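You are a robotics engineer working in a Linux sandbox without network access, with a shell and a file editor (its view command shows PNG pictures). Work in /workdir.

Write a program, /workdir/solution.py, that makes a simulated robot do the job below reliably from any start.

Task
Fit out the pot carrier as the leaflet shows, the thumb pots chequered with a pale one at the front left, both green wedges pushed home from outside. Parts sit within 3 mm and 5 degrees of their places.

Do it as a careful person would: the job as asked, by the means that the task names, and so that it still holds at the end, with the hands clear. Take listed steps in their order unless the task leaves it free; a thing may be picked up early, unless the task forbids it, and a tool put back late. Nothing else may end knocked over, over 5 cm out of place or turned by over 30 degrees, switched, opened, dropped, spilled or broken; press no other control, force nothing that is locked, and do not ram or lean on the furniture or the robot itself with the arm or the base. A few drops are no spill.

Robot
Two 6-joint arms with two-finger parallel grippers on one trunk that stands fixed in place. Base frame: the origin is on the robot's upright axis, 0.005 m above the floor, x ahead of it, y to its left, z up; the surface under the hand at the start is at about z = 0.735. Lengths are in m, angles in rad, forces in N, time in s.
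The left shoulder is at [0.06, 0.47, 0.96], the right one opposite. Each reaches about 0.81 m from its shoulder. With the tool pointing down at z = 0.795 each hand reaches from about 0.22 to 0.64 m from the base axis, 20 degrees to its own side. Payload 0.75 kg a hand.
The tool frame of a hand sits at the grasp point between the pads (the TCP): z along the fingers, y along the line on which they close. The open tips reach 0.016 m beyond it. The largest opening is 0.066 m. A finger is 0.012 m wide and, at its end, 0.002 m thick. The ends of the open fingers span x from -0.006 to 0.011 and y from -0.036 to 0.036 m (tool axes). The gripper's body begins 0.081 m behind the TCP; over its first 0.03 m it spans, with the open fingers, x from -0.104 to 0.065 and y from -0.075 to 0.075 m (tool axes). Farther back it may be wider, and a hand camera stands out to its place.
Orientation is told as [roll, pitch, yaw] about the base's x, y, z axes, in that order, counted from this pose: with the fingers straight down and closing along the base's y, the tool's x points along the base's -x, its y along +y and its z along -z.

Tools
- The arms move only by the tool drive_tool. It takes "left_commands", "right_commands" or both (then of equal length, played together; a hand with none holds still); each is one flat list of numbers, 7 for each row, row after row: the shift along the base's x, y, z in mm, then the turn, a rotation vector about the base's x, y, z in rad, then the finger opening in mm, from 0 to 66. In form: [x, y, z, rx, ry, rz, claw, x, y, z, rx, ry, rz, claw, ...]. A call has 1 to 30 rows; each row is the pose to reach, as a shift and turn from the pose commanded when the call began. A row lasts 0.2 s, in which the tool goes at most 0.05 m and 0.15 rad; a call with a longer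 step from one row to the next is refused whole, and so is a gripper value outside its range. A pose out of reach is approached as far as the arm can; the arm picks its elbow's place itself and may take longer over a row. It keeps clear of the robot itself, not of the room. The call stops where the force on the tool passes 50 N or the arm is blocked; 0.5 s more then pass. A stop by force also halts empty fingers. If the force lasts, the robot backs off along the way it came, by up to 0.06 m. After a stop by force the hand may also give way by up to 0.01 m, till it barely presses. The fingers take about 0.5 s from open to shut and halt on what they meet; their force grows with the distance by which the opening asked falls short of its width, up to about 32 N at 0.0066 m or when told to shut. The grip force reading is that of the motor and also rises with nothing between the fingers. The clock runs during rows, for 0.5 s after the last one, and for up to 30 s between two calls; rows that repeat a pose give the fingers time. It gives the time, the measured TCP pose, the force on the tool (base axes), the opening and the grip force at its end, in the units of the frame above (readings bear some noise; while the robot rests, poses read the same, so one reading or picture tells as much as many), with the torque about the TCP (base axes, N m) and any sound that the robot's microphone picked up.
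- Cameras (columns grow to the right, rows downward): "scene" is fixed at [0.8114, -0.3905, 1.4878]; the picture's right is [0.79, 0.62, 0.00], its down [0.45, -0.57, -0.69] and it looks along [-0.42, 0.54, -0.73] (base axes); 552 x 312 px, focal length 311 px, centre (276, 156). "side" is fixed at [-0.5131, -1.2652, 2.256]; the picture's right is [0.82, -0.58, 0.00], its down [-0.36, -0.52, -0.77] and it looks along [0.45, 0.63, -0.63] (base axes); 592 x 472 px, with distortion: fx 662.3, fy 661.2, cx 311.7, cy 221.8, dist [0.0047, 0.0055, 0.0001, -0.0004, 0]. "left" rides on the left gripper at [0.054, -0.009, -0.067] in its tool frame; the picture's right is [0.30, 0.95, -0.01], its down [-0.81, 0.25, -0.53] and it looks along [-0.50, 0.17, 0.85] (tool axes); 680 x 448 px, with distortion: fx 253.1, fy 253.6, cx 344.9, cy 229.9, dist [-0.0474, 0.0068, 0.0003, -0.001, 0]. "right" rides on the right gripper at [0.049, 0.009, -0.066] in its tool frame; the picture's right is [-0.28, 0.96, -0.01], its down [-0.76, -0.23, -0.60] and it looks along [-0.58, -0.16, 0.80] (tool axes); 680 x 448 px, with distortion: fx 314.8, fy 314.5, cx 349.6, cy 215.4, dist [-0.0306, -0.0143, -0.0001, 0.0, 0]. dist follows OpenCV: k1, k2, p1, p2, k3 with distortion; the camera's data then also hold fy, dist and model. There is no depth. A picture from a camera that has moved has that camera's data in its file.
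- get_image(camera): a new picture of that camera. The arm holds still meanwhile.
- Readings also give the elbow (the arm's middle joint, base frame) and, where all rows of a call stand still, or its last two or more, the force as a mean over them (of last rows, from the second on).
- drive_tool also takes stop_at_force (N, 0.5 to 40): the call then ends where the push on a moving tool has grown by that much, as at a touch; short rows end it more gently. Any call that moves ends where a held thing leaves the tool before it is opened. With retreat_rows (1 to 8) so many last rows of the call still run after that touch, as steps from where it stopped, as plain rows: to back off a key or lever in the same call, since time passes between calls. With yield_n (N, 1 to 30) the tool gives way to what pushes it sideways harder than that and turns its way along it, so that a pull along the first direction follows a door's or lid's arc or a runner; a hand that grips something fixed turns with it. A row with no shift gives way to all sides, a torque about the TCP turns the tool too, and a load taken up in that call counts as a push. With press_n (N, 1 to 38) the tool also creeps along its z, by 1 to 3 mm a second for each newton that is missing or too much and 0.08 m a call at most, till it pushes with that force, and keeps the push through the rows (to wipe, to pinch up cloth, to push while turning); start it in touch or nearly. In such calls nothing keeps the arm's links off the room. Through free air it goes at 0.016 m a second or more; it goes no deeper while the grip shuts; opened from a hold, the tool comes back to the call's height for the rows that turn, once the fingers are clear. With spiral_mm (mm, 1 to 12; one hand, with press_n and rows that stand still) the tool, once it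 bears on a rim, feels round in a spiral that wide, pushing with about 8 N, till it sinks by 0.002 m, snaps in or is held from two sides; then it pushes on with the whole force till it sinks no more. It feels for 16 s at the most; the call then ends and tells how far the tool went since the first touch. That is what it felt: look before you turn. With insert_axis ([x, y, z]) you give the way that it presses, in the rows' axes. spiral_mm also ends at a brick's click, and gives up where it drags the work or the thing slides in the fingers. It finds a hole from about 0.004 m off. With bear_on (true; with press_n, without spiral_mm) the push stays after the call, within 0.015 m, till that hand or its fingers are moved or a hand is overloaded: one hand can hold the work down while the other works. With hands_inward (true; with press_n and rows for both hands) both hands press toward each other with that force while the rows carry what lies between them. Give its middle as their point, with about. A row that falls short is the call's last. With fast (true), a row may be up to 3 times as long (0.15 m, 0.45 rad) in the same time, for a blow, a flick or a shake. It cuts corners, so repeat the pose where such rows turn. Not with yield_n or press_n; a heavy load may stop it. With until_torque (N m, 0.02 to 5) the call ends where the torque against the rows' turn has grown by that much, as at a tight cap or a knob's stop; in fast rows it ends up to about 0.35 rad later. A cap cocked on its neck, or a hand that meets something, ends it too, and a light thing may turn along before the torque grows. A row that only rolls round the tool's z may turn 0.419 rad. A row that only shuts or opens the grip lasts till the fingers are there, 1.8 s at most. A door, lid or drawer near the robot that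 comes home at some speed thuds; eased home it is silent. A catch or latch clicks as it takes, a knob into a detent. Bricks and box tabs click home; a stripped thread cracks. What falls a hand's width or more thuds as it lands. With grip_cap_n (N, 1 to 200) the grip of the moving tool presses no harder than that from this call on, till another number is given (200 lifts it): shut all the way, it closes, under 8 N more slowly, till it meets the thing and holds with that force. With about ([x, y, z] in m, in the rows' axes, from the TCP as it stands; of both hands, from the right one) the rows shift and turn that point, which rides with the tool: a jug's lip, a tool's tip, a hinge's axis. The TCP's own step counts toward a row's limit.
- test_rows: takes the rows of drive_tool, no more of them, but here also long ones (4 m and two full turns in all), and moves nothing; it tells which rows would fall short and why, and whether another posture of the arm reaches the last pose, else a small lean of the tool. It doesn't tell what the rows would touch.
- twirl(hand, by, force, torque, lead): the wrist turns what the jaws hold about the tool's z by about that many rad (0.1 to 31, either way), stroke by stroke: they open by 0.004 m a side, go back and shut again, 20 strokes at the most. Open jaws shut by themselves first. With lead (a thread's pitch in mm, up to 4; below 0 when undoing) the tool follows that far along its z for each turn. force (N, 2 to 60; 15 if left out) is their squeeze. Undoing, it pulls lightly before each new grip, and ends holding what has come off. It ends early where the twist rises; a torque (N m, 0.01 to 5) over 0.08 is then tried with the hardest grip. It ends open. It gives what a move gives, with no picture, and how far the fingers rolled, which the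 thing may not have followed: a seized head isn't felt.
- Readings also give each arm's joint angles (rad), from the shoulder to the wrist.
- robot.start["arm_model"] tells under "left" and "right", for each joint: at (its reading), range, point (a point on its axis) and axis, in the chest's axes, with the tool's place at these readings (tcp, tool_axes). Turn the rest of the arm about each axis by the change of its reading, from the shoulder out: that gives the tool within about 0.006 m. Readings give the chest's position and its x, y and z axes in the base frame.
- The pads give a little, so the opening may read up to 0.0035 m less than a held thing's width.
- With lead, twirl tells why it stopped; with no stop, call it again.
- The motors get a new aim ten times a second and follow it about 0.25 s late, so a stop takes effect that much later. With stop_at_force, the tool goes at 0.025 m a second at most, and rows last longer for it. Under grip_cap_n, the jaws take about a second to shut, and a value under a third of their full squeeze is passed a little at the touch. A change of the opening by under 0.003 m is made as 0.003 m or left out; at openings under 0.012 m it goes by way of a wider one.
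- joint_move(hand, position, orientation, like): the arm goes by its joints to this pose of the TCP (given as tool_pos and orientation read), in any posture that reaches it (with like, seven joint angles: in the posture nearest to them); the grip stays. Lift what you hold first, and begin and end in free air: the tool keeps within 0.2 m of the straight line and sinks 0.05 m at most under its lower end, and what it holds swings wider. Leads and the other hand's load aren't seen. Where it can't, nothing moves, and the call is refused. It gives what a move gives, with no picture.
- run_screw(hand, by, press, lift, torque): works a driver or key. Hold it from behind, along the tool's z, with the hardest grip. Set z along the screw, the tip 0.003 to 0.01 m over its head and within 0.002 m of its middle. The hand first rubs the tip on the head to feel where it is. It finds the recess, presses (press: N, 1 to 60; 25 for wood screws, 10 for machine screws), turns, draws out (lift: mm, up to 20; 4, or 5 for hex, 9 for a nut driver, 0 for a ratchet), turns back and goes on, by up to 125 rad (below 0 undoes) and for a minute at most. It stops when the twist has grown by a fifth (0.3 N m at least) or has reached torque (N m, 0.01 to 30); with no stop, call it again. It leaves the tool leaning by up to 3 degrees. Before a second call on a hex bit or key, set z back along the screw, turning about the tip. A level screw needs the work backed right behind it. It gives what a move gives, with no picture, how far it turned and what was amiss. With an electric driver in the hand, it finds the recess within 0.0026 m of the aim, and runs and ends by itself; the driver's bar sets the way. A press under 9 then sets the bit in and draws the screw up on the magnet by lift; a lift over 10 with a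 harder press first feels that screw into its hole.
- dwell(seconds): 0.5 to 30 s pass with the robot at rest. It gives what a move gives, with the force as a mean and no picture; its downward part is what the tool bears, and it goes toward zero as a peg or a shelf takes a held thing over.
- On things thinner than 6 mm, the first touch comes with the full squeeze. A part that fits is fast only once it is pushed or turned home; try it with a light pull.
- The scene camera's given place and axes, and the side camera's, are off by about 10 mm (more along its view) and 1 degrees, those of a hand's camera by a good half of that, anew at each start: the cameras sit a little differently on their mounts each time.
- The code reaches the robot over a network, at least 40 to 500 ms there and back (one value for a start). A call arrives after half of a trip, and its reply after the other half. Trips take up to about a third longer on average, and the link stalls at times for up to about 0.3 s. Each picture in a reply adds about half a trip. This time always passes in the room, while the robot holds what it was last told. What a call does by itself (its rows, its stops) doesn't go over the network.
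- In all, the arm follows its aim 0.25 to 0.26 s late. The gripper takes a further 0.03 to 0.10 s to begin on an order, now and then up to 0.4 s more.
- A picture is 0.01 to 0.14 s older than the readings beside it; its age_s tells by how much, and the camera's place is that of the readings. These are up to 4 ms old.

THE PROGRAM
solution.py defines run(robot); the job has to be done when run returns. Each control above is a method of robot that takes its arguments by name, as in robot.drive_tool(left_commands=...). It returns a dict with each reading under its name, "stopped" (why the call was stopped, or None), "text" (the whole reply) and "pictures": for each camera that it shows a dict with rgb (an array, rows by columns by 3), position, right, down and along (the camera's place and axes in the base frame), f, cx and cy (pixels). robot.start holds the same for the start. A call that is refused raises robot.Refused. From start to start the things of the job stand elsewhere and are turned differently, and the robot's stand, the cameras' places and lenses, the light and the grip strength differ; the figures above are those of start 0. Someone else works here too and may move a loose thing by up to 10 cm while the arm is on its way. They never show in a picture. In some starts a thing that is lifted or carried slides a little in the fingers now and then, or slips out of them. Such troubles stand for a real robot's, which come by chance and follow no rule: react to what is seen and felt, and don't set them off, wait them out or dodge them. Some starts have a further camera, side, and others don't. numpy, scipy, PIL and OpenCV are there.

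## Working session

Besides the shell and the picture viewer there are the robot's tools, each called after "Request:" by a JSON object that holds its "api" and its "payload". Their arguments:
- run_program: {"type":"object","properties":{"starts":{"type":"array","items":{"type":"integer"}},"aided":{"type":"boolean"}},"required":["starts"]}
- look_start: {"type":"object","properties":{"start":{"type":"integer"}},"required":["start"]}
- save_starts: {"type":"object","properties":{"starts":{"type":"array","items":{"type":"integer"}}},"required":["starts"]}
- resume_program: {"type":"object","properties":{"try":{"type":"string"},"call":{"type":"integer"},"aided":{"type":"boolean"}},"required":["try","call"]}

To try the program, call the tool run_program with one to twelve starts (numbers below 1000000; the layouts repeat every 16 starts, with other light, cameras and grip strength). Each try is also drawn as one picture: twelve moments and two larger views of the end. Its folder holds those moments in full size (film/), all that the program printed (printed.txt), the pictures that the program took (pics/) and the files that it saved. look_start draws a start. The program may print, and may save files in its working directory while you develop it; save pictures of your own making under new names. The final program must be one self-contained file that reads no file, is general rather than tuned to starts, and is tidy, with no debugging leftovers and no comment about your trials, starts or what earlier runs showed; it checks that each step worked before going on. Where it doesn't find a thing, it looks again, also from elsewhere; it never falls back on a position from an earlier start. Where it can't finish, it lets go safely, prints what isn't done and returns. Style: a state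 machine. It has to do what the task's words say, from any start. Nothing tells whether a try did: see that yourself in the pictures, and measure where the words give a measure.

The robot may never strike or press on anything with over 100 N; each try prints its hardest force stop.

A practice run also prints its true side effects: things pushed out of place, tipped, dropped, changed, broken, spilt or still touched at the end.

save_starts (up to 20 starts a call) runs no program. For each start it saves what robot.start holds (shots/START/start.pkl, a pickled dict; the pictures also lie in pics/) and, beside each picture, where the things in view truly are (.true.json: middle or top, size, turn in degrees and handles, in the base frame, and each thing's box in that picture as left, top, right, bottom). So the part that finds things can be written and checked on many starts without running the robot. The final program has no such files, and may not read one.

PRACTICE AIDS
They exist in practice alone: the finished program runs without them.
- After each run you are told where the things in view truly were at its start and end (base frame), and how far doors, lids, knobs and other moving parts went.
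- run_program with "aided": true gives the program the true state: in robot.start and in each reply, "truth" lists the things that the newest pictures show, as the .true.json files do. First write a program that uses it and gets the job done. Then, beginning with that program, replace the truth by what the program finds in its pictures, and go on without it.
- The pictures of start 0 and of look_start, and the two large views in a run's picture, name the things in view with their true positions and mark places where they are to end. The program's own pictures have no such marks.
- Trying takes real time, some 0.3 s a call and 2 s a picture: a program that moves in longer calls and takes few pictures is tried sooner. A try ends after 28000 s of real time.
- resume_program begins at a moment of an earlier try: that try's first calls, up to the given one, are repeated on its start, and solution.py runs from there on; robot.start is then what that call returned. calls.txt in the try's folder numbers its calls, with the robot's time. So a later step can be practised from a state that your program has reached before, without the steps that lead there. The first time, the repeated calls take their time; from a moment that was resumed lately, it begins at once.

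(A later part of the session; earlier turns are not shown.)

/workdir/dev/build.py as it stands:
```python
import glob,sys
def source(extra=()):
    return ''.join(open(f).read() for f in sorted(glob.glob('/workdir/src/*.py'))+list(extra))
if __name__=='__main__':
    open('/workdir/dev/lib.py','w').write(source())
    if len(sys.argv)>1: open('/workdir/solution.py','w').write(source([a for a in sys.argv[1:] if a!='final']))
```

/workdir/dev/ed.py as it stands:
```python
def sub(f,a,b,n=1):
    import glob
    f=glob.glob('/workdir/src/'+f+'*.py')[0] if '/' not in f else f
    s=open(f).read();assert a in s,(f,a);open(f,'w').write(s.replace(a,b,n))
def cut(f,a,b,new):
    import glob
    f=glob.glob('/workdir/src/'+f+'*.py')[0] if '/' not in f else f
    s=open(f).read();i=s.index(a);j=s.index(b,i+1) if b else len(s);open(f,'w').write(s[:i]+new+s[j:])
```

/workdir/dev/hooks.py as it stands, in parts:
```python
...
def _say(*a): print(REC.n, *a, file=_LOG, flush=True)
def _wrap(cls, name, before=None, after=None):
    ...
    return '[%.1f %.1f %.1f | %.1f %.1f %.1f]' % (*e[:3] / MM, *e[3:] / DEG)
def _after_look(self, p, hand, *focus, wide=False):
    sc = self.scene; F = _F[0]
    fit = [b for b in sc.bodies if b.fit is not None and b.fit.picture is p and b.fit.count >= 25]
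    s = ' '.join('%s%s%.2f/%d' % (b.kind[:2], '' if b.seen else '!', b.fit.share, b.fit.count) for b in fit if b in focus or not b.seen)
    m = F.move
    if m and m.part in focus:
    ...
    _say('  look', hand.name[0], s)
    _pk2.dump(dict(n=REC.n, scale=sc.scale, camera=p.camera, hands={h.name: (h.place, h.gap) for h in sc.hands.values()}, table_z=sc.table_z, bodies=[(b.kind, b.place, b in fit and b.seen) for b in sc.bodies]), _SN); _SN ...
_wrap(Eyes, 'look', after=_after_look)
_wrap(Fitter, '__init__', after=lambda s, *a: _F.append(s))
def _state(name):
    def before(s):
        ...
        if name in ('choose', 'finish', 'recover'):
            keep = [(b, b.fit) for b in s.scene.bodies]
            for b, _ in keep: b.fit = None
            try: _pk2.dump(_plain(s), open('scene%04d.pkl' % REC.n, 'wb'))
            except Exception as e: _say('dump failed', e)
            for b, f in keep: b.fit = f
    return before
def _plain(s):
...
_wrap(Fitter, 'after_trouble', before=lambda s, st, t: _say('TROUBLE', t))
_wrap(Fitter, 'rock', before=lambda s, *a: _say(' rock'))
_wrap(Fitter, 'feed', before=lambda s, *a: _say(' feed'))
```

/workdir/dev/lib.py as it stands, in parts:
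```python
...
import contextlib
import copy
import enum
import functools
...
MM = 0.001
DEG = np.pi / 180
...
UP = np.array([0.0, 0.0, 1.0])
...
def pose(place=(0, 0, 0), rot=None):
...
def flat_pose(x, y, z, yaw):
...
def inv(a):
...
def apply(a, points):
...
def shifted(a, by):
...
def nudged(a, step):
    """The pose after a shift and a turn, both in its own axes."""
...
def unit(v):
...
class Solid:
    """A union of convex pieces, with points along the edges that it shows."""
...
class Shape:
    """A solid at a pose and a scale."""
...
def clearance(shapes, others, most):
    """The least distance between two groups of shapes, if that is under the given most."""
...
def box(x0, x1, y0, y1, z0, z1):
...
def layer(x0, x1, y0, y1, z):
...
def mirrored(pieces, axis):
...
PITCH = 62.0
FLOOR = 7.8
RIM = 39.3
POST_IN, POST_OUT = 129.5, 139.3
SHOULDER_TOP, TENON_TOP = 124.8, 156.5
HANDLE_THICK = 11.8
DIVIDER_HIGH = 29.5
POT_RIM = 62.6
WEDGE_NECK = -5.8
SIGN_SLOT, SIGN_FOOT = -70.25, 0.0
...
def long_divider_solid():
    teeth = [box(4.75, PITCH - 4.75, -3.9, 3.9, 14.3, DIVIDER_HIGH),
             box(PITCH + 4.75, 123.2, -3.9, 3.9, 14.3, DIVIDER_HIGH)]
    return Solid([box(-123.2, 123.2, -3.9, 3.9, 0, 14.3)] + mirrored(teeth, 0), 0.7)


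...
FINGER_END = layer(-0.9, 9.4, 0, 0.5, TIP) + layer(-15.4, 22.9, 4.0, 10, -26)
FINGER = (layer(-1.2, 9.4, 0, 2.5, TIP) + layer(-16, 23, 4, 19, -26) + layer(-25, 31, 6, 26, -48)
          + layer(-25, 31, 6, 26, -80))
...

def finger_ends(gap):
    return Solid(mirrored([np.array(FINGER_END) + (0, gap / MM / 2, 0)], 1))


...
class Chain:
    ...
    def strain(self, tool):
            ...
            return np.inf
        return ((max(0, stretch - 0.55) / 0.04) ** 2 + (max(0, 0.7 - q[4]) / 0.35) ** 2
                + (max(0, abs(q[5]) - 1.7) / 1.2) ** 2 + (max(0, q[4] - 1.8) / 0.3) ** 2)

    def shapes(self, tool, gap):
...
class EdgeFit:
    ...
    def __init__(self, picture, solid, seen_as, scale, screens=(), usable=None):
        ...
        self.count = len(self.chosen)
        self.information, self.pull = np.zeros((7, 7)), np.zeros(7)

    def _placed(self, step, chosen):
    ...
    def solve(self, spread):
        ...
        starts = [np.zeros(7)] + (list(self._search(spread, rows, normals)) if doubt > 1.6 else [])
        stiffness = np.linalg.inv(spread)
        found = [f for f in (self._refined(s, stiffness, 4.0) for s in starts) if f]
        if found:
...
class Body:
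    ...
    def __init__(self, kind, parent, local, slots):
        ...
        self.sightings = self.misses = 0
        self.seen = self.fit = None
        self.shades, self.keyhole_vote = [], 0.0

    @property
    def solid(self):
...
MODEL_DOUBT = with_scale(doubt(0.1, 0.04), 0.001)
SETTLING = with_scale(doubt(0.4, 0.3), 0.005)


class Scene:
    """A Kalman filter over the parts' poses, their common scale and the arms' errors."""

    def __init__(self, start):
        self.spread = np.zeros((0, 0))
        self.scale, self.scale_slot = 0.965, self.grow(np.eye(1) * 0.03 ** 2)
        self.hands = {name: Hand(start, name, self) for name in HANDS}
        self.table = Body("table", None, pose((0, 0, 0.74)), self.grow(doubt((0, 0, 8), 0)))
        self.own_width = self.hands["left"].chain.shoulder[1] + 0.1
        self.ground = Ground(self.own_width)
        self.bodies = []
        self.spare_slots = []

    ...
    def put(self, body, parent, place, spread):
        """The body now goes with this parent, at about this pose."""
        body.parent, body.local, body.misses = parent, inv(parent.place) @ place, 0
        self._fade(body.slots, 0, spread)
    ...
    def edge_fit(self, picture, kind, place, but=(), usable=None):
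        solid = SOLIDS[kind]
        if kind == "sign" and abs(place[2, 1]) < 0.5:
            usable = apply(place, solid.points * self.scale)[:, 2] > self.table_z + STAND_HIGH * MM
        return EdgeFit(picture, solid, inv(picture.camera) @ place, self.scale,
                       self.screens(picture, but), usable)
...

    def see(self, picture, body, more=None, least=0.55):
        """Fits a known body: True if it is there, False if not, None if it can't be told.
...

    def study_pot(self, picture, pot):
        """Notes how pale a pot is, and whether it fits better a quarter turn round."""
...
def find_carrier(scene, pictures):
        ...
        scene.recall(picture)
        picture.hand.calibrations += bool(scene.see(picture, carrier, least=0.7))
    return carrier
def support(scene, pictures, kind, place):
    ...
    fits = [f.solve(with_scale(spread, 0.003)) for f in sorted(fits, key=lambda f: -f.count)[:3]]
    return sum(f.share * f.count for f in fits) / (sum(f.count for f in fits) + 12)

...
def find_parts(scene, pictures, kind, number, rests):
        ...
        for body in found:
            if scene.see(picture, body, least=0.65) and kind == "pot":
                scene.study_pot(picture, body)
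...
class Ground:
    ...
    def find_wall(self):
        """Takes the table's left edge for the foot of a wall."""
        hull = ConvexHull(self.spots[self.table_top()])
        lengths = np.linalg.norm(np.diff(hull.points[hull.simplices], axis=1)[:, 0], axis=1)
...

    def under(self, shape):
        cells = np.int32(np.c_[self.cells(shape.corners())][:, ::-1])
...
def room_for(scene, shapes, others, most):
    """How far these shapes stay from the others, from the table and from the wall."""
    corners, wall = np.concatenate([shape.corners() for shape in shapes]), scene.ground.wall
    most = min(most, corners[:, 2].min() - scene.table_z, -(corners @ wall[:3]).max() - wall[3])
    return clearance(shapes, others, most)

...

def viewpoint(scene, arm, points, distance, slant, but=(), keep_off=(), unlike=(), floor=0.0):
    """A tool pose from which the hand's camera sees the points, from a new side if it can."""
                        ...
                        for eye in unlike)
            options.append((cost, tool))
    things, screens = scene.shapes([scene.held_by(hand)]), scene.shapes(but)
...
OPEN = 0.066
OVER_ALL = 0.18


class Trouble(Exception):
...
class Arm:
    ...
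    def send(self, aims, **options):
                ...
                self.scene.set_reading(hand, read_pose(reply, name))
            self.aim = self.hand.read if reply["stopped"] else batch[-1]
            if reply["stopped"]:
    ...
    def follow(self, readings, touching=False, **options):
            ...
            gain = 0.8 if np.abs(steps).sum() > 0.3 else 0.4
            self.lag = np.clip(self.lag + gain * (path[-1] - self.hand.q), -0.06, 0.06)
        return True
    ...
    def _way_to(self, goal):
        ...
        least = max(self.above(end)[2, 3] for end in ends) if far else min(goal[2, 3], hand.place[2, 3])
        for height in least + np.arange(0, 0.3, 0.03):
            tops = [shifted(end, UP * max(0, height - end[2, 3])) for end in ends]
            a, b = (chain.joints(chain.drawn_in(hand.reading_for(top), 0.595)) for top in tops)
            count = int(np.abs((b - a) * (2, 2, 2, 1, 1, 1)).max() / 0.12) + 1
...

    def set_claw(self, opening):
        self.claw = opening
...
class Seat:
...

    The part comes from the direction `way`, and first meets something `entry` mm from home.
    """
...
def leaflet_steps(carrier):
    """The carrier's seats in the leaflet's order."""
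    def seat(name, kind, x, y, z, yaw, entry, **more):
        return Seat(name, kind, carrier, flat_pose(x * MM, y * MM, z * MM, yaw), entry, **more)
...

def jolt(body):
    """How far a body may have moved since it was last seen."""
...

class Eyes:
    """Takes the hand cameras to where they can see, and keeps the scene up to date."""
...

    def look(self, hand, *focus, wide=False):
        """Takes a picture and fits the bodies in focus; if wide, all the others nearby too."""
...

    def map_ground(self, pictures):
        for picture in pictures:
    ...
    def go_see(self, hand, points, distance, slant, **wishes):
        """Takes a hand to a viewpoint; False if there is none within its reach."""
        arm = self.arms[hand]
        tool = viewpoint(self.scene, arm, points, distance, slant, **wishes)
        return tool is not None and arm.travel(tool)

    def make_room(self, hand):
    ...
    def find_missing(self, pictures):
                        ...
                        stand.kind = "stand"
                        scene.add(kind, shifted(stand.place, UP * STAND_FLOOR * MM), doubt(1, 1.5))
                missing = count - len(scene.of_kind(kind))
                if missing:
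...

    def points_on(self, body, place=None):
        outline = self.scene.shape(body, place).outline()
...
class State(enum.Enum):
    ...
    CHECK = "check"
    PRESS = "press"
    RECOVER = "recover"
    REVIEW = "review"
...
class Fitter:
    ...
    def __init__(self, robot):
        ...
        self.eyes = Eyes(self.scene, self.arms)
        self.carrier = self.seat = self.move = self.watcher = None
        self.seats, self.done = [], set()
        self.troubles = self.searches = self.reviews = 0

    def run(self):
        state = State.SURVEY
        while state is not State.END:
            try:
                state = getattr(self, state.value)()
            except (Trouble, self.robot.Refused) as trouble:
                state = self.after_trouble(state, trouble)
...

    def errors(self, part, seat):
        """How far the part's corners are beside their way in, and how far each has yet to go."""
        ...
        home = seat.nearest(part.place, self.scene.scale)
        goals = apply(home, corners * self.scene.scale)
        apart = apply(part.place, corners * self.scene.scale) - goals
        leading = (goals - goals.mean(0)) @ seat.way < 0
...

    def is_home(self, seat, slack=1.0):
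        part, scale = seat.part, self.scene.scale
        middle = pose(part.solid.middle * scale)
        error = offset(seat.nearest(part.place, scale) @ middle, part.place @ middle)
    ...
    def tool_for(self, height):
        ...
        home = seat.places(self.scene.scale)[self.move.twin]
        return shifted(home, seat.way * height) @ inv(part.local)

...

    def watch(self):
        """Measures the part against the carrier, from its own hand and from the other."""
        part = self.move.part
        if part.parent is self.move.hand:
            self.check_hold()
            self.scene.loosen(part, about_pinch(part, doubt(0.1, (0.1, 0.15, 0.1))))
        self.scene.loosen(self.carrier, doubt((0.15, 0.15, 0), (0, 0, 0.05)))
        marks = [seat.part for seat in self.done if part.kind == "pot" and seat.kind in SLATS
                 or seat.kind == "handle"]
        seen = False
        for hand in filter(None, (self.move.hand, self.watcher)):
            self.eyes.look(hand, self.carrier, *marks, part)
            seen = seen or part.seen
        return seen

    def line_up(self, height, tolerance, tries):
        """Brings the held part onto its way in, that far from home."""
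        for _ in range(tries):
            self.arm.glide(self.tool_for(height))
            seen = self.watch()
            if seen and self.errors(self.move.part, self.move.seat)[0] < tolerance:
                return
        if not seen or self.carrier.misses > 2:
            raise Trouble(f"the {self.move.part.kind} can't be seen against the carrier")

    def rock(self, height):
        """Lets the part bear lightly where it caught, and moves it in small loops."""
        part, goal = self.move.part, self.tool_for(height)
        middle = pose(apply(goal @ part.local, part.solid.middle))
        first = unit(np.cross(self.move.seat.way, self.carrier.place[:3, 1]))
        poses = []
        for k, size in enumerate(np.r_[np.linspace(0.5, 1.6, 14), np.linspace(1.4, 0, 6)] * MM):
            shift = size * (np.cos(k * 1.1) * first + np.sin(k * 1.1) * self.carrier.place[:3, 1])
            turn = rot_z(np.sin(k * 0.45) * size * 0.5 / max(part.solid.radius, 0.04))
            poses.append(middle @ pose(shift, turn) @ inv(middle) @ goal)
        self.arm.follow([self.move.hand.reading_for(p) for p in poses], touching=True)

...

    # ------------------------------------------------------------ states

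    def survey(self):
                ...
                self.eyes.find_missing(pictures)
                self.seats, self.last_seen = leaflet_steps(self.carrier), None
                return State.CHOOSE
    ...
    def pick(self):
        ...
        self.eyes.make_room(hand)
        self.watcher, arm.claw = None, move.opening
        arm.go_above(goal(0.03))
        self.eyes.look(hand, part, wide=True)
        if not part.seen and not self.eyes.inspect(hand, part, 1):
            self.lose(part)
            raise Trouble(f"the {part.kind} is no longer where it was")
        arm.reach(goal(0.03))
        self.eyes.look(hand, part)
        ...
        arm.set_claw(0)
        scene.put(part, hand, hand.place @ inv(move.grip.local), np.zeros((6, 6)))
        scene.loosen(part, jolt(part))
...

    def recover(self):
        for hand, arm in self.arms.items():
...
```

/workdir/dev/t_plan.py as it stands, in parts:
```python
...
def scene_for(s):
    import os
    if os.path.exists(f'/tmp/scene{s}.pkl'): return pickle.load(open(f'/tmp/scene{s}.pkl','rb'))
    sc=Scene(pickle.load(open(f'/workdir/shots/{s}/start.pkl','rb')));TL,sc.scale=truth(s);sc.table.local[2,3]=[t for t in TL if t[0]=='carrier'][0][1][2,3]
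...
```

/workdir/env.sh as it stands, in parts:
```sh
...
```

View /workdir/v/a.png

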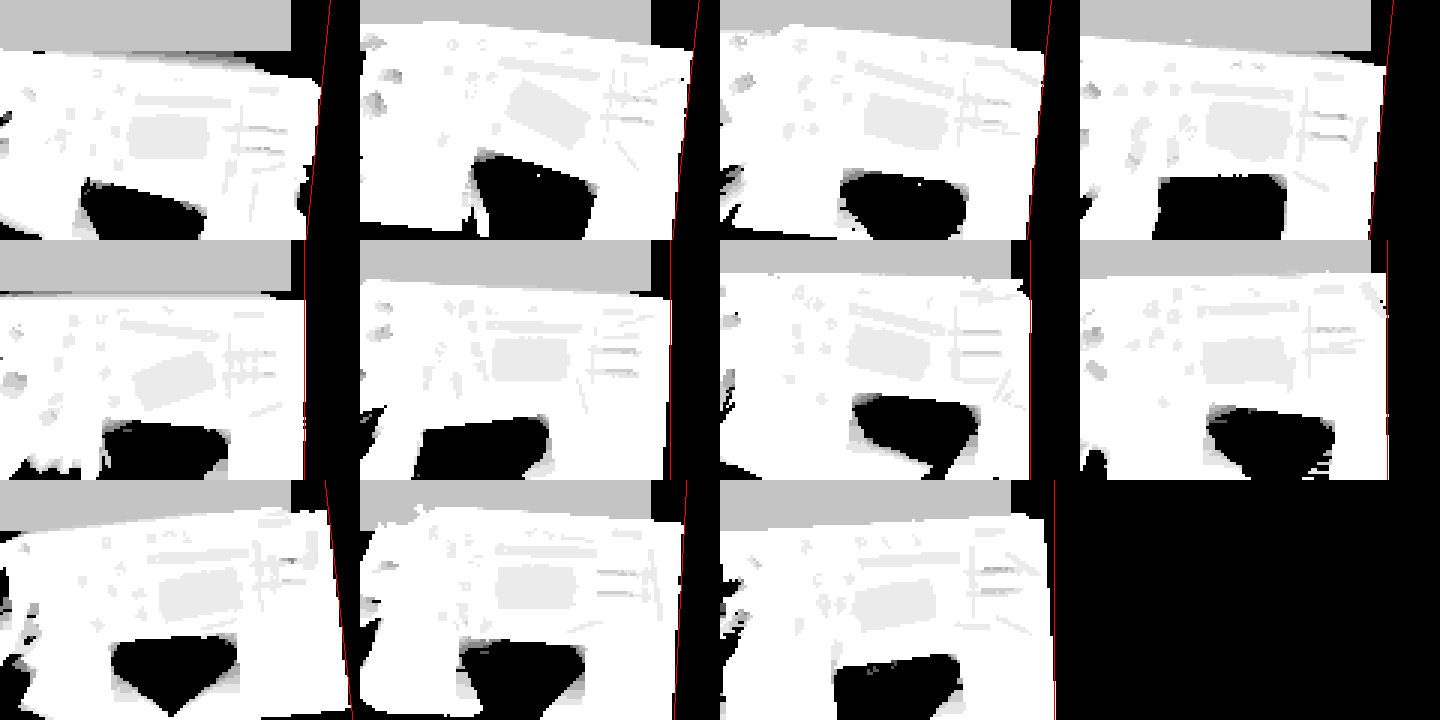

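```bash
cd /workdir && . env.sh && cd dev && python3 - <<'E'
from ed import *
# parts
cut('b_','FINGER = (layer','PALM =','''KNUCKLE = layer(-16, 23, 4, 18, -26)
FINGER = [layer(-1.2, 9.4, 0, 2.5, TIP) + KNUCKLE,
          KNUCKLE + layer(-25, 31, 8, 26, -48) + layer(-25, 31, 11, 26, -80)]
FINGERS = {side: Solid([np.array(piece) * (1, side, 1) for piece in FINGER], 4) for side in (1, -1)}
''')
sub('b_','''

def finger_ends''','''TRUNK = Solid([box(-200, 165, -570, 570, -260, -140)] + mirrored(
    [box(-45, 165, 365, 575, -140, -90) + layer(20, 100, 410, 530, 40)], 1), 20)


def finger_ends''')
sub('b_','''        return ((max(0, stretch - 0.55) / 0.04) ** 2 + (max(0, 0.7 - q[4]) / 0.35) ** 2
''','''        return ((max(0, stretch - 0.55) / 0.04) ** 2
                + (max(0, 0.8 - q[4]) / 0.35) ** 2 * (1 + 2 * abs(q[3]))
''')
# world
sub('d_','''        self.seen = self.fit = None
''','''        self.seen, self.fits = None, []
''')
sub('d_','''        self.ground = Ground(self.own_width)
''','''        self.ground = Ground(self.own_width)
        self.trunk = Shape(TRUNK, pose(start["chest position"]))
''')
cut('d_','''        if kind == "sign" and abs''','        return EdgeFit','''        if kind == "sign" and abs(unit((picture.camera - place)[:3, 3]) @ place[:3, 1]) < EDGE_ON:
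            usable = np.zeros(len(solid.points), bool)
''')
sub('d_','''SETTLING = with_scale(doubt(0.4, 0.3), 0.005)
''','''SETTLING = with_scale(doubt(0.4, 0.3), 0.005)
EDGE_ON = 0.22


def mean_of(fits, value, spare):
    """The mean over the points of several fits, with some spare points that count nought."""
    return sum(value(fit) * fit.count for fit in fits) / (sum(fit.count for fit in fits) + spare)


def worth(fits):
    return mean_of(fits, lambda fit: fit.share + fit.snug, 10)
''')
cut('d_','    def see(self','    def study_pot','''    def _fit(self, picture, body, step=np.zeros(7), more=0.0):
        fit = self.edge_fit(picture, body.kind, nudged(body.place, step[:6]), [body])
        return fit.solve(self.doubt_between(body, picture.hand.camera) + more)

    def _fit_as_moved(self, body, more, least):
        """A fit at another pose that all the pictures bear out clearly better, or None."""
        best, most = None, worth(body.fits) + 0.04
        for picture in (fit.picture for fit in body.fits):
            moved = self._fit(picture, body, more=more)
            if moved.share > least + 0.08 + 10 / moved.count:
                left = 4 * np.linalg.inv(moved.information + moved.stiffness)
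                fits = [moved] + [self._fit(fit.picture, body, moved.step, left)
                                  for fit in body.fits if fit.picture is not picture]
                value = (worth(fits) - 10 / sum(fit.count for fit in fits)
                         - 0.006 * moved.step @ moved.stiffness @ moved.step)
                if value > most:
                    best, most = moved, value
        return best

    def see(self, pictures, body, more=None, least=0.55):
        """Fits a known body: True if it is there, False if not, None if it can't be told.

        With more, a covariance, it is also sought as if it had been moved by about that much.
        """
        body.fits = [fit for fit in (self._fit(p, body) for p in pictures) if fit.count >= 25]
        if not body.fits:
            return None
        fits = body.fits
        if more is not None and min(fit.share for fit in fits) < 0.96:
            moved = self._fit_as_moved(body, np.pad(more, (0, 1)), least)
            if moved:
                self.loosen(body, more)
                fits[:] = [moved] + [fit for fit in fits if fit.picture is not moved.picture]
        fresh = True
        for k, picture in enumerate([fit.picture for fit in fits]):
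            fits[k] = fits[k] if fresh else self._fit(picture, body)
            if fits[k].share > least + 5 / (fits[k].count + 1):
                self.absorb(body, picture.hand.camera, fits[k])
                body.sightings, fresh = body.sightings + 1, False
                for each in pictures:
                    each.camera = each.hand.camera.place
        return not fresh and mean_of(fits, lambda fit: fit.share, 0) > least

''')
sub('d_','''        body.parent, body.local, body.misses''','''        body.parent, body.local, body.misses''')
sub('c_','''        self.information, self.pull = np.zeros((7, 7)), np.zeros(7)
''','''        self.information, self.pull, self.stiffness = np.zeros((7, 7)), np.zeros(7), None
''')
sub('c_','''        stiffness = np.linalg.inv(spread)
        found = [f for f in (self._refined(s, stiffness, 4.0) for s in starts) if f]''','''        self.stiffness = np.linalg.inv(spread)
        found = [f for f in (self._refined(s, self.stiffness, 4.0) for s in starts) if f]''')
sub('a_','import copy\n','')
sub('e_se','scene.see(picture, carrier','scene.see([picture], carrier')
sub('e_se','scene.see(picture, body','scene.see([picture], body')
sub('e_se','return sum(f.share * f.count for f in fits) / (sum(f.count for f in fits) + 12)','return mean_of(fits, lambda fit: fit.share, 12)')
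cut('e_sp','        hull = ConvexHull(self.spots','    def under','''        top = self.table_top()
        ends = [row[inside][-1] for row, inside in zip(self.spots, top) if inside.sum() > 30]
        ends = np.float32([end for end in ends if 0.25 < end[0] < 0.65])
        dx, dy, x, y = cv2.fitLine(ends, cv2.DIST_L1, 0, 0.001, 0.001).ravel()
        normal = np.array([-dy, dx, 0]) * np.sign(dx)
        if normal[1] > 0.97:
            self.wall = np.r_[normal, -normal @ (x, y, 0) - self.CELL / 2]

''')
sub('e_sp','''from the others, from the table and from the wall."""''','''from the others, the table, the wall and the robot's trunk."""''')
sub('e_sp','return clearance(shapes, others, most)','return clearance(shapes, others + [scene.trunk], most)')
sub('e_sp','''def viewpoint(scene, arm, points, distance, slant, but=(), keep_off=(), unlike=(), floor=0.0):''','''def viewpoint(scene, arm, points, distance, slant, but=(), keep_off=(), unlike=(), floor=0.0,
              facing=None):''')
sub('e_sp','''            options.append((cost, tool))''','''            if facing is not None:
                cost += (max(0, 0.6 - abs(sight @ facing)) / 0.2) ** 2
            options.append((cost, tool))''')
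# arms
sub('f_','''            self.aim = self.hand.read if reply["stopped"] else batch[-1]''','''            fell_short = reply["stopped"] or "out of reach" in reply["text"]
            self.aim = self.hand.read if fell_short else batch[-1]''')
sub('f_','''self.hand.q), -0.06, 0.06)''','''self.hand.q), -MOST_LAG, MOST_LAG)''')
sub('f_','''OVER_ALL = 0.18
''','''OVER_ALL = 0.18
MOST_LAG = np.array([0.04, 0.06, 0.06, 0.2, 0.08, 0.2])
''')
cut('f_','''        for height in least +''','''            a, b = (chain''','''        pulls = [(self.rest - end)[:3, 3] * (0.4, 0.4, 0) for end in ends]
        for drawn, height in itertools.product(((0, 0), (1, 0), (0, 1), (1, 1)),
                                               least + np.array([0, 0.03, 0.06, 0.11, 0.17, 0.24])):
            tops = [shifted(end, UP * max(0, height - end[2, 3]) + pull * share)
                    for end, pull, share in zip(ends, pulls, drawn)]
''')
sub('f_','''    def set_claw(self''','''    def open_aloft(self, opening):
        """Has the fingers go to this opening during the next move, once they are in free air."""
        if opening > self.claw:
            self.rise()
        self.claw = opening

    def set_claw(self''')
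# plan
cut('g_','''    The part comes from''','''    @property''','''    The part comes from the direction `way`. Its gates are the distances from home, in mm of the
    drawings, at which it has to enter a narrow opening.
    """

    def __init__(self, name, kind, parent, home, gates=(), way=UP, pale=None):
        self.name, self.kind, self.parent, self.home = name, kind, parent, home
        self.gates, self.own_way, self.pale = np.array(gates) * MM, np.array(way, float), pale
        self.entry = max(self.gates, default=(RIM - FLOOR) * MM * (parent.kind == "carrier"))
        self.tight = len(gates) > 0
        self.part, self.tries = None, 0

''')
cut('g_','    def seat(name','PINCH =','''    def seat(name, kind, x, y, z, yaw, *gates, **more):
        return Seat(name, kind, carrier, flat_pose(x * MM, y * MM, z * MM, yaw), gates, **more)

    seats = [seat("long divider", "long divider", 0, 0, FLOOR, 0, RIM - FLOOR)]
    for name, x in (("middle", 0), ("left", -PITCH), ("right", PITCH)):
        seats.append(seat(name + " short divider", "short divider", x, 0, FLOOR, np.pi / 2,
                          RIM - FLOOR, NOTCH))
    seats.append(seat("sign", "sign", 0, SIGN_SLOT, SIGN_FOOT, 0, RIM - SIGN_FOOT))
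    for pale, column in itertools.product((True, False), range(4)):
        front = (column % 2 == 0) == pale
        name = f"{'pale' if pale else 'dark'} pot {column + 1} at the {'front' if front else 'back'}"
        seats.append(seat(name, "pot", (column - 1.5) * PITCH, PITCH / (-2 if front else 2), FLOOR,
                          0, pale=pale))
    seats.append(seat("handle", "handle", 0, 0, SHOULDER_TOP, 0, TENON_TOP - 1 - SHOULDER_TOP))
    for name, side in (("left", -1), ("right", 1)):
        seats.append(seat(name + " wedge", "wedge", side * (POST_OUT + WEDGE_NECK), 0,
                          SHOULDER_TOP + HANDLE_THICK, np.pi * (side > 0), 27.1, way=(side, 0, 0)))
    return seats


''')
sub('b_','DIVIDER_HIGH = 29.5','DIVIDER_HIGH, NOTCH = 29.5, 14.3')
sub('b_','3.9, 14.3, DIV','3.9, NOTCH, DIV',2);sub('b_','3.9, 0, 14.3)','3.9, 0, NOTCH)')
# eyes
cut('h_','def jolt','class Eyes','''SEATED_PLAY = {"long divider": doubt((0.7, 0.4, 1.5), (0.5, 0.7, 0.2)),
               "short divider": doubt((0.7, 0.4, 1.5), (0.5, 1.3, 0.4)),
               "sign": doubt((0.7, 0.4, 2), (0.7, 1, 0.7)),
               "pot": doubt((3, 3, 0.7), (0.7, 0.7, 4)),
               "handle": doubt((0.7, 0.7, 1.5), (1.5, 0.6, 0.2)),
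               "wedge": doubt((3, 0.7, 1), (2, 2, 3))}


def jolt(body):
    """How far a body may have moved since it was last seen, given what holds it."""
    if isinstance(body.parent, Hand):
        return about_pinch(body, doubt((3, 0.05, 3), (0.1, 4, 0.1)) if body.kind in SLATS
                           else doubt((3, 0.3, 3), (2, 4, 2)))
    if body.kind == "carrier":
        return doubt((3, 3, 0.05), (0.02, 0.02, 1.2))
    if body.parent.kind != "table":
        return SEATED_PLAY[body.kind]
    return in_own_axes(doubt((5, 5, 0.3), (0.5, 0.5, min(8, 0.25 / body.solid.radius))), body.place)


''')
cut('h_','    def look(self','    def map_ground','''    def look(self, hand, *focus, wide=False, second=None):
        """Takes a picture and fits the bodies in focus; if wide, all the others nearby too.

        A second hand adds its picture of the same moment.
        """
        scene, pictures = self.scene, [self.arms[h].snap() for h in (hand, second) if h]
        bases = [body.parent for body in focus if body.parent in scene.bodies]
        focus = list(dict.fromkeys([*bases, *focus]))
        near = [body for body in scene.bodies if wide and body not in focus
                and np.linalg.norm((body.place - pictures[0].camera)[:3, 3]) < 0.42]
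        for body in sorted(focus + near, key=lambda body: body.kind != "carrier"):
            body.seen = scene.see(pictures, body, jolt(body) if body in focus else None)
            if body.seen is False:
                body.seen = scene.see(pictures, body, jolt(body) * (6 if body in focus else 1))
            if body.seen:
                body.misses = 0
            elif sum(fit.count for fit in body.fits) > 80:
                body.misses += 1
        if wide:
            self.map_ground(pictures)
        return pictures[0]

''')
sub('d_','return not fresh and mean_of(fits, lambda fit: fit.share, 0) > least','return bool(not fresh and mean_of(fits, lambda fit: fit.share, 0) > least)')
sub('h_','''        arm = self.arms[hand]
        tool = viewpoint''','''        arm = self.arms[hand]
        if not self.scene.held_by(hand):
            arm.open_aloft(OPEN)
        tool = viewpoint''')
sub('h_','''scene.add(kind, shifted(stand.place, UP * STAND_FLOOR * MM), doubt(1, 1.5))''','''scene.add(kind, shifted(stand.place, UP * STAND_FLOOR * MM),
                                  doubt((0.7, 0.4, 0.4), (1.5, 0.3, 0.5)), stand)''')
cut('h_','    def points_on',None,'''    def go_see_part(self, hand, part, place, distance, slant, **wishes):
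        outline = self.scene.shape(part, place).outline()
        outline = outline[outline[:, 2] >= np.median(outline[:, 2])]
        return self.go_see(hand, outline[::max(1, len(outline) // 24)], distance, slant, but=[part],
                           facing=place[:3, 1] if part.kind in SLATS else None, **wishes)

    def inspect(self, hand, part, views):
        """Looks at a part from that many sides; whether it showed."""
        eyes, shown = [], 0
        for _ in range(views + 1):
            distance = 0.15 + 0.6 * part.solid.radius
            if shown < views and self.go_see_part(hand, part, part.place, distance, 35, unlike=eyes):
                picture = self.look(hand, part, wide=True)
                eyes.append(picture.camera[:3, 3])
                shown += bool(part.seen)
        return shown > 0
''')
# job
sub('i_','''    PRESS = "press"
''','')
sub('i_','''        self.seats, self.done = [], set()
''','''        self.seats, self.done, self.last_seen = [], set(), None
        self.bias, self.random = np.zeros(3), np.random.default_rng(0)
''')
sub('i_','''    def errors(self, part, seat):''','''    def errors(self, part, seat, bias=0.0):''')
sub('i_','''        goals = apply(home, corners * self.scene.scale)
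''','''        goals = apply(home, corners * self.scene.scale) + bias
''')
sub('i_','return shifted(home, seat.way * height) @','return shifted(home, seat.way * height + self.bias) @')
cut('i_','    def watch(self','    # ------------------------------------------------------------ states','''    def watch(self):
        """Measures the part against its seat, from its own hand and from the other."""
        part, base = self.move.part, self.move.seat.parent
        if part.parent is self.move.hand:
            self.check_hold()
            self.scene.loosen(part, jolt(part) / 25 ** 2)
        self.scene.loosen(self.carrier, jolt(self.carrier) / 20 ** 2)
        bases = [base] if base in self.scene.bodies else []
        self.eyes.look(self.move.hand, *bases, part, second=self.watcher)
        if part.parent is self.move.hand and max(part.misses, base.misses) > 1:
            raise Trouble(f"the {part.kind} can't be seen against the {base.kind}")

    def way_left(self):
        return self.errors(self.move.part, self.move.seat)[1].max()

    def line_up(self, height):
        """Brings the held part onto its way in, that far from home."""
        part, seat = self.move.part, self.move.seat
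        tolerance = {"pot": 1.3, "wedge": 1.1}.get(part.kind, 0.65) * MM
        for _ in range(1 if seat.parent is self.scene.table else 4):
            self.arm.glide(self.tool_for(height))
            self.watch()
            if self.errors(part, seat, self.bias)[0] < tolerance:
                return

    def feed(self, gates):
        """Feeds the part in by steps that end just past each gate; False if it catches."""
        while (left := self.way_left()) > 0.8 * MM:
            height = max(left - 0.016, -1.5 * MM, *(g - 4 * MM for g in gates if g < left + 1.5 * MM))
            self.arm.glide(self.tool_for(height), 0.004, touching=True)
            self.watch()
            if self.way_left() > min(max(height, 0) + 2.3 * MM, left - 0.4 * MM):
                return self.way_left() < 1.8 * MM
        return True

''')
sub('i_','self.seats, self.last_seen = leaflet_steps(self.carrier), None','self.seats = leaflet_steps(self.carrier)')
sub('i_','''        self.watcher, arm.claw = None, move.opening
        arm.go_above(goal(0.03))
        self.eyes.look(hand, part, wide=True)
        if not part.seen and not self.eyes.inspect(hand, part, 1):
            self.lose(part)
            raise Trouble(f"the {part.kind} is no longer where it was")
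''','''        self.watcher = None
        arm.open_aloft(move.opening)
        arm.go_above(goal(0.03))
        self.eyes.look(hand, part, wide=True)
        if not (part.parent.seen if part.seen is None else part.seen):
            if not self.eyes.inspect(hand, part, 1):
                self.lose(part)
                raise Trouble(f"the {part.kind} is no longer where it was")
            arm.open_aloft(move.opening)
''')
cut('i_','''        scene.put(part, hand, hand.place''','    def recover','''        way_out = next((seat.way for seat in self.seats if seat.part is part), UP)
        scene.put(part, hand, hand.place @ inv(move.grip.local), np.zeros((6, 6)))
        scene.loosen(part, jolt(part) / 6 + about_pinch(part, doubt(0.12, 0.25)))
        self.check_hold()
        arm.glide(shifted(hand.place, way_out * 0.04), 0.01, touching=True)
        self.check_hold()
        self.eyes.look(hand, part)
        return State.CARRY

    def carry(self):
        move, arm, seat = self.move, self.arm, self.move.seat
        clear, lift = seat.entry + 0.018, UP * (1 - seat.way[2])
        self.bias = lift * MM
        arm.go_above(self.tool_for(clear))
        self.check_hold()
        self.eyes.look(move.hand, self.carrier, move.part, wide=True)
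        if seat.tight:
            other = self.scene.other_hand(move.hand)
            entering = self.tool_for(seat.entry / 2) @ move.part.local
            keep_off = arm.shapes(self.tool_for(0)) + arm.shapes(self.tool_for(clear + 0.03))
            if self.eyes.go_see_part(other, move.part, entering, 0.22, 55, keep_off=keep_off):
                self.watcher = other
        arm.reach(shifted(self.tool_for(clear), lift * 0.012))
        self.watch()
        return State.FIT

    def fit(self):
        seat, centred = self.move.seat, self.bias
        gates = list(seat.gates * self.scene.scale)
        caught_at = max(gates, default=2 * MM)
        for catches in range(7):
            dither = np.cross(seat.way, self.random.uniform(-0.8, 0.8, 3)) * MM
            self.bias = centred + dither * (catches > 1)
            self.line_up(caught_at + 3.5 * MM)
            if self.feed(gates + [caught_at]):
                if seat.tight or seat is not self.seat or self.is_home(self.move.part, seat, 0.85):
                    return State.RELEASE
            caught_at = max(self.way_left(), 0)
        raise Trouble(f"the {seat.name} won't go in")

    def release(self):
        move, arm, part = self.move, self.arm, self.move.part
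        arm.follow([move.hand.read], touching=True)
        place = part.place
        arm.set_claw(move.grip.width + Planner.LET_GO)
        self.scene.put(part, move.seat.parent, place, doubt((0.2, 0.2, 0.6), 0.3))
        move.seat.part = part
        for body in self.scene.bodies:
            if body is part or body.parent is self.carrier:
                self.scene.loosen(body, jolt(body) / (5 if body is part else 20))
        arm.glide(shifted(move.hand.place, UP * 0.04), 0.01)
        return State.CHECK

    def check(self):
        seat, part = self.move.seat, self.move.part
        self.watch()
        if seat is not self.seat:
            return State.CHOOSE
        if not (part.seen and self.is_home(part, seat, 0.85)):
            self.eyes.make_room(self.move.hand)
            if not self.eyes.inspect(self.move.hand, part, 2):
                self.lose(part)
                raise Trouble(f"the {seat.name} doesn't show in its seat")
        if self.is_home(part, seat):
            self.done.add(seat)
        return State.CHOOSE

''')
sub('i_','''    def is_home(self, seat, slack=1.0):
        part, scale = seat.part, self.scene.scale
''','''    def is_home(self, part, seat, slack=1.0):
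        scale = self.scene.scale
''')
# hooks
sub('/workdir/dev/hooks.py','*focus, wide=False):','*focus, wide=False, second=None):')
cut('/workdir/dev/hooks.py','    fit = [b for','    m = F.move','''    fit = [b for b in sc.bodies if b.fits and b.fits[0].picture.n >= p.n]
    s = ' '.join('%s%s%s' % (b.kind[:2], '' if b.seen else '!', ','.join('%s%.0f/%d' % (f.picture.hand.name[0] if second else '', 100 * f.share, f.count) for f in b.fits)) for b in fit if b in focus or not b.seen or b.kind == 'stand' and not wide)
''')
sub('/workdir/dev/hooks.py',"_pk2.dump(dict(n=REC.n, scale=sc.scale, camera=p.camera,","for n, h in ((p.n, hand), (p.n + 1, second))[:2 if second else 1]: _pk2.dump(dict(n=n, scale=sc.scale, camera=h.camera.place,")
sub('/workdir/dev/hooks.py',"_wrap(Eyes, 'look'","_wrap(Arm, 'snap', after=lambda s, p: setattr(p, 'n', REC.n))\n_wrap(Eyes, 'look'")
cut('/workdir/dev/hooks.py',"            keep = [","            try: _pk2","")
sub('/workdir/dev/hooks.py',"            for b, f in keep: b.fit = f\n","")
sub('/workdir/dev/hooks.py',"_wrap(Fitter, 'rock', before=lambda s, *a: _say(' rock'))\n","_wrap(Scene, '_fit_as_moved', after=lambda s, r, b, *a: r and _say('   moved', b.kind[:2], (r.step[:3] / MM).round(1), (r.step[3:6] / DEG).round(1)))\n_wrap(Eyes, 'go_see', after=lambda s, r, h, *a, **k: r or _say('NOTE no viewpoint', h.name))\n")
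open('/workdir/dev/skip.py','w').write('''
# ---- dev: skip seats that fail, to learn about the later steps
_choose = Fitter.choose
def _choose2(s):
    s.troubles = 0
    while True:
        seat = next((t for t in s.seats if t not in s.done), None)
        if seat is None: return _choose(s)
        seat.visits = getattr(seat, 'visits', 0) + 1
        r = _choose(s) if seat.visits < 5 and seat.tries < 3 else State.FINISH
        if r is not State.FINISH: return r
        _say('NOTE skip', seat.name); print('skip', seat.name); s.done.add(seat); s.searches = 0
        COUNTS[seat.kind] = len(s.scene.of_kind(seat.kind))
Fitter.choose = _choose2
''')
sub('/workdir/dev/t_plan.py',"return pickle.load(open(f'/tmp/scene{s}.pkl','rb'))","sc=pickle.load(open(f'/tmp/scene{s}.pkl','rb'));sc.trunk=Shape(TRUNK,pose((0,0,.96)));sc.ground.find_wall();return sc")
E
python3 build.py && (python3 t_plan.py 1 2 3 5 6 7 & python3 t_plan.py 8 10 11 13 14 15; wait)
```

```text
# 1 14s  lo:L1/10 sh:L1/10 sh:L6/20s20 sh:L3/30 si:L2/20 po:R5/20>L1/20 po:L5/30s10 po:R6/30>L0/10 po:NONE(0) po:L7/10 po:L3/20 po:R7/10>L3/20 po:R8/40>L3/30 ha:L2/10 we:L4/20 we:NONE(18)
# 8 26s  lo:L0/0 sh:L0/10 sh:L8/20s10 sh:L7/10>L3/20 si:L1/0 po:L0/20 po:L2/30 po:L10/50s20 po:NONE(38) po:L7/20 po:L10/40 po:R6/20>L1/0 po:R9/40>L3/20 ha:L7/10 we:L4/10 we:L8/0>L4/30
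# 2 20s  lo:L0/0 sh:L0/10 sh:L8/20 sh:L6/20 si:L1/0 po:L2/20 po:L2/20 po:L3/20 po:R4/20>L1/20 po:L3/20 po:L0/0 po:L1/10 po:L3/20 ha:L0/0 we:L3/20 we:L4/0
# 10 26s  lo:L0/0 sh:L0/10 sh:L10/0s20>L3/20 sh:L9/0s20>L1/30 si:L1/10 po:L3/40s10 po:L9/30s36 po:NONE(43) po:NONE(12) po:L3/20 po:L6/40 po:L5/30 po:R4/50 ha:L0/10 we:L3/0 we:R8/10>R4/40
# 3 19s  lo:L0/0 sh:L0/0 sh:L5/20 sh:L9/20s10 si:L2/30 po:L0/20 po:L1/10 po:NONE(20) po:R8/10>L4/20 po:L2/20 po:L3/20 po:L4/20 po:R6/0>L3/20 ha:L0/0 we:L4/20 we:L3/10
# 11 23s  lo:L2/0 sh:L0/0 sh:L6/20 sh:L4/20s10 si:L2/0s7 po:L5/20 po:L2/20 po:R3/10>L0/0 po:R7/40>L1/20 po:L3/20 po:L0/0 po:L1/10 po:R6/30>L2/30 ha:L1/0 we:L3/10 we:L5/20
# 5 23s  lo:L2/0 sh:L2/10s10 sh:L8/20s10 sh:NONE(0) si:L1/0 po:L1/30 po:L3/30 po:L7/60s20 po:R6/0>L3/30 po:R7/0>L3/20 po:R4/0>L0/0 po:R5/10>L2/10 po:R6/20>L2/30 ha:L5/10s10 we:?L3/20 we:?L8/40
# 6 14s  lo:L11/20s7 sh:L0/10 sh:L2/20 sh:L6/20s20 si:L1/0 po:L3/30 po:R5/10>L1/20 po:L6/30s10 po:R9/10>L5/30 po:L6/20 po:L4/40 po:R7/20>L3/30 po:R13/50s20>L4/40 ha:L1/20 we:L3/10 we:NONE(28)
# 13 22s  lo:L3/0 sh:L0/10 sh:L2/20 sh:L2/30 si:L1/10 po:L3/10 po:L1/20 po:L7/30s20 po:R4/20>L0/20 po:L3/20 po:L6/30 po:R4/20>L0/0 po:R8/40>L2/30 ha:L1/0 we:L3/10 we:L5/20
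# 14 16s  lo:L0/0 sh:L0/10 sh:L3/20 sh:L5/20s10 si:L1/0 po:L1/20 po:L4/30 po:L3/20 po:R5/20>L1/20 po:L4/20 po:L0/0 po:L4/40 po:R22/60s36>L2/30 ha:L0/0 we:L3/10 we:L11/40
# 7 26s  lo:L3/0s7 sh:L0/10 sh:L5/20 sh:L5/10>L2/30 si:L1/0 po:L2/30 po:L17/40s20 po:NONE(42) po:R7/20>L4/30 po:L4/20 po:L2/0 po:L2/10 po:R9/40>L4/30 ha:L8/10s10 we:L3/10 we:L6/30
# 15 21s  lo:L0/0 sh:L1/10 sh:L4/20 sh:L4/20s10 si:L1/0 po:L1/20 po:L6/30s10 po:R4/20>L0/20 po:R6/30>L1/20 po:L4/20 po:R6/10>L2/10 po:R6/0>L2/10 po:R5/30 ha:L1/0 we:L3/10 we:L5/30
```

```bash
cd /workdir && . env.sh && python3 dev/build.py dev/hooks.py dev/skip.py dev/rec.py && python3 -c "import solution" && cat dev/dry.py
```

```text
# dry run with an ideal robot (no pictures rendered)
import sys,pickle,os;sys.path.insert(0,'/workdir');os.chdir('/tmp')
import solution as S,numpy as np
class Fake:
    Refused=RuntimeError
    def __init__(s,n):
        s.start=pickle.load(open(f'/workdir/shots/{n}/start.pkl','rb'));s.T={h:S.read_pose(s.start,h) for h in S.HANDS};s.m={h:S.inv(s.T[h])@S.told_camera(s.start['pictures'][h]) for h in S.HANDS}
    def drive_tool(s,**kw):
        r={'stopped':None,'text':''}
        for h in S.HANDS:
            if h+'_commands' in kw:
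                w=np.array(kw[h+'_commands'][-7:]);s.T[h]=S.pose(s.T[h][:3,3]+w[:3]/1000,S.rot_exp(w[3:6])@s.T[h][:3,:3]);print(h[0],len(kw[h+'_commands'])//7,s.T[h][:3,3].round(2),end='; ')
            r.update({h+'_tool_pos':s.T[h][:3,3],h+'_orientation':S.Rotation.from_matrix(s.T[h][:3,:3]@S.DOWN).as_euler('xyz'),h+'_finger_gap':.066})
        return r
    def get_image(s,camera):
        C=s.T[camera]@s.m[camera];return {'pictures':{camera:{**s.start['pictures'][camera],'position':C[:3,3],'right':C[:3,0],'down':C[:3,1],'along':C[:3,2]}}}
S.FRICTION=True
S.run(Fake(int(sys.argv[1])))
```

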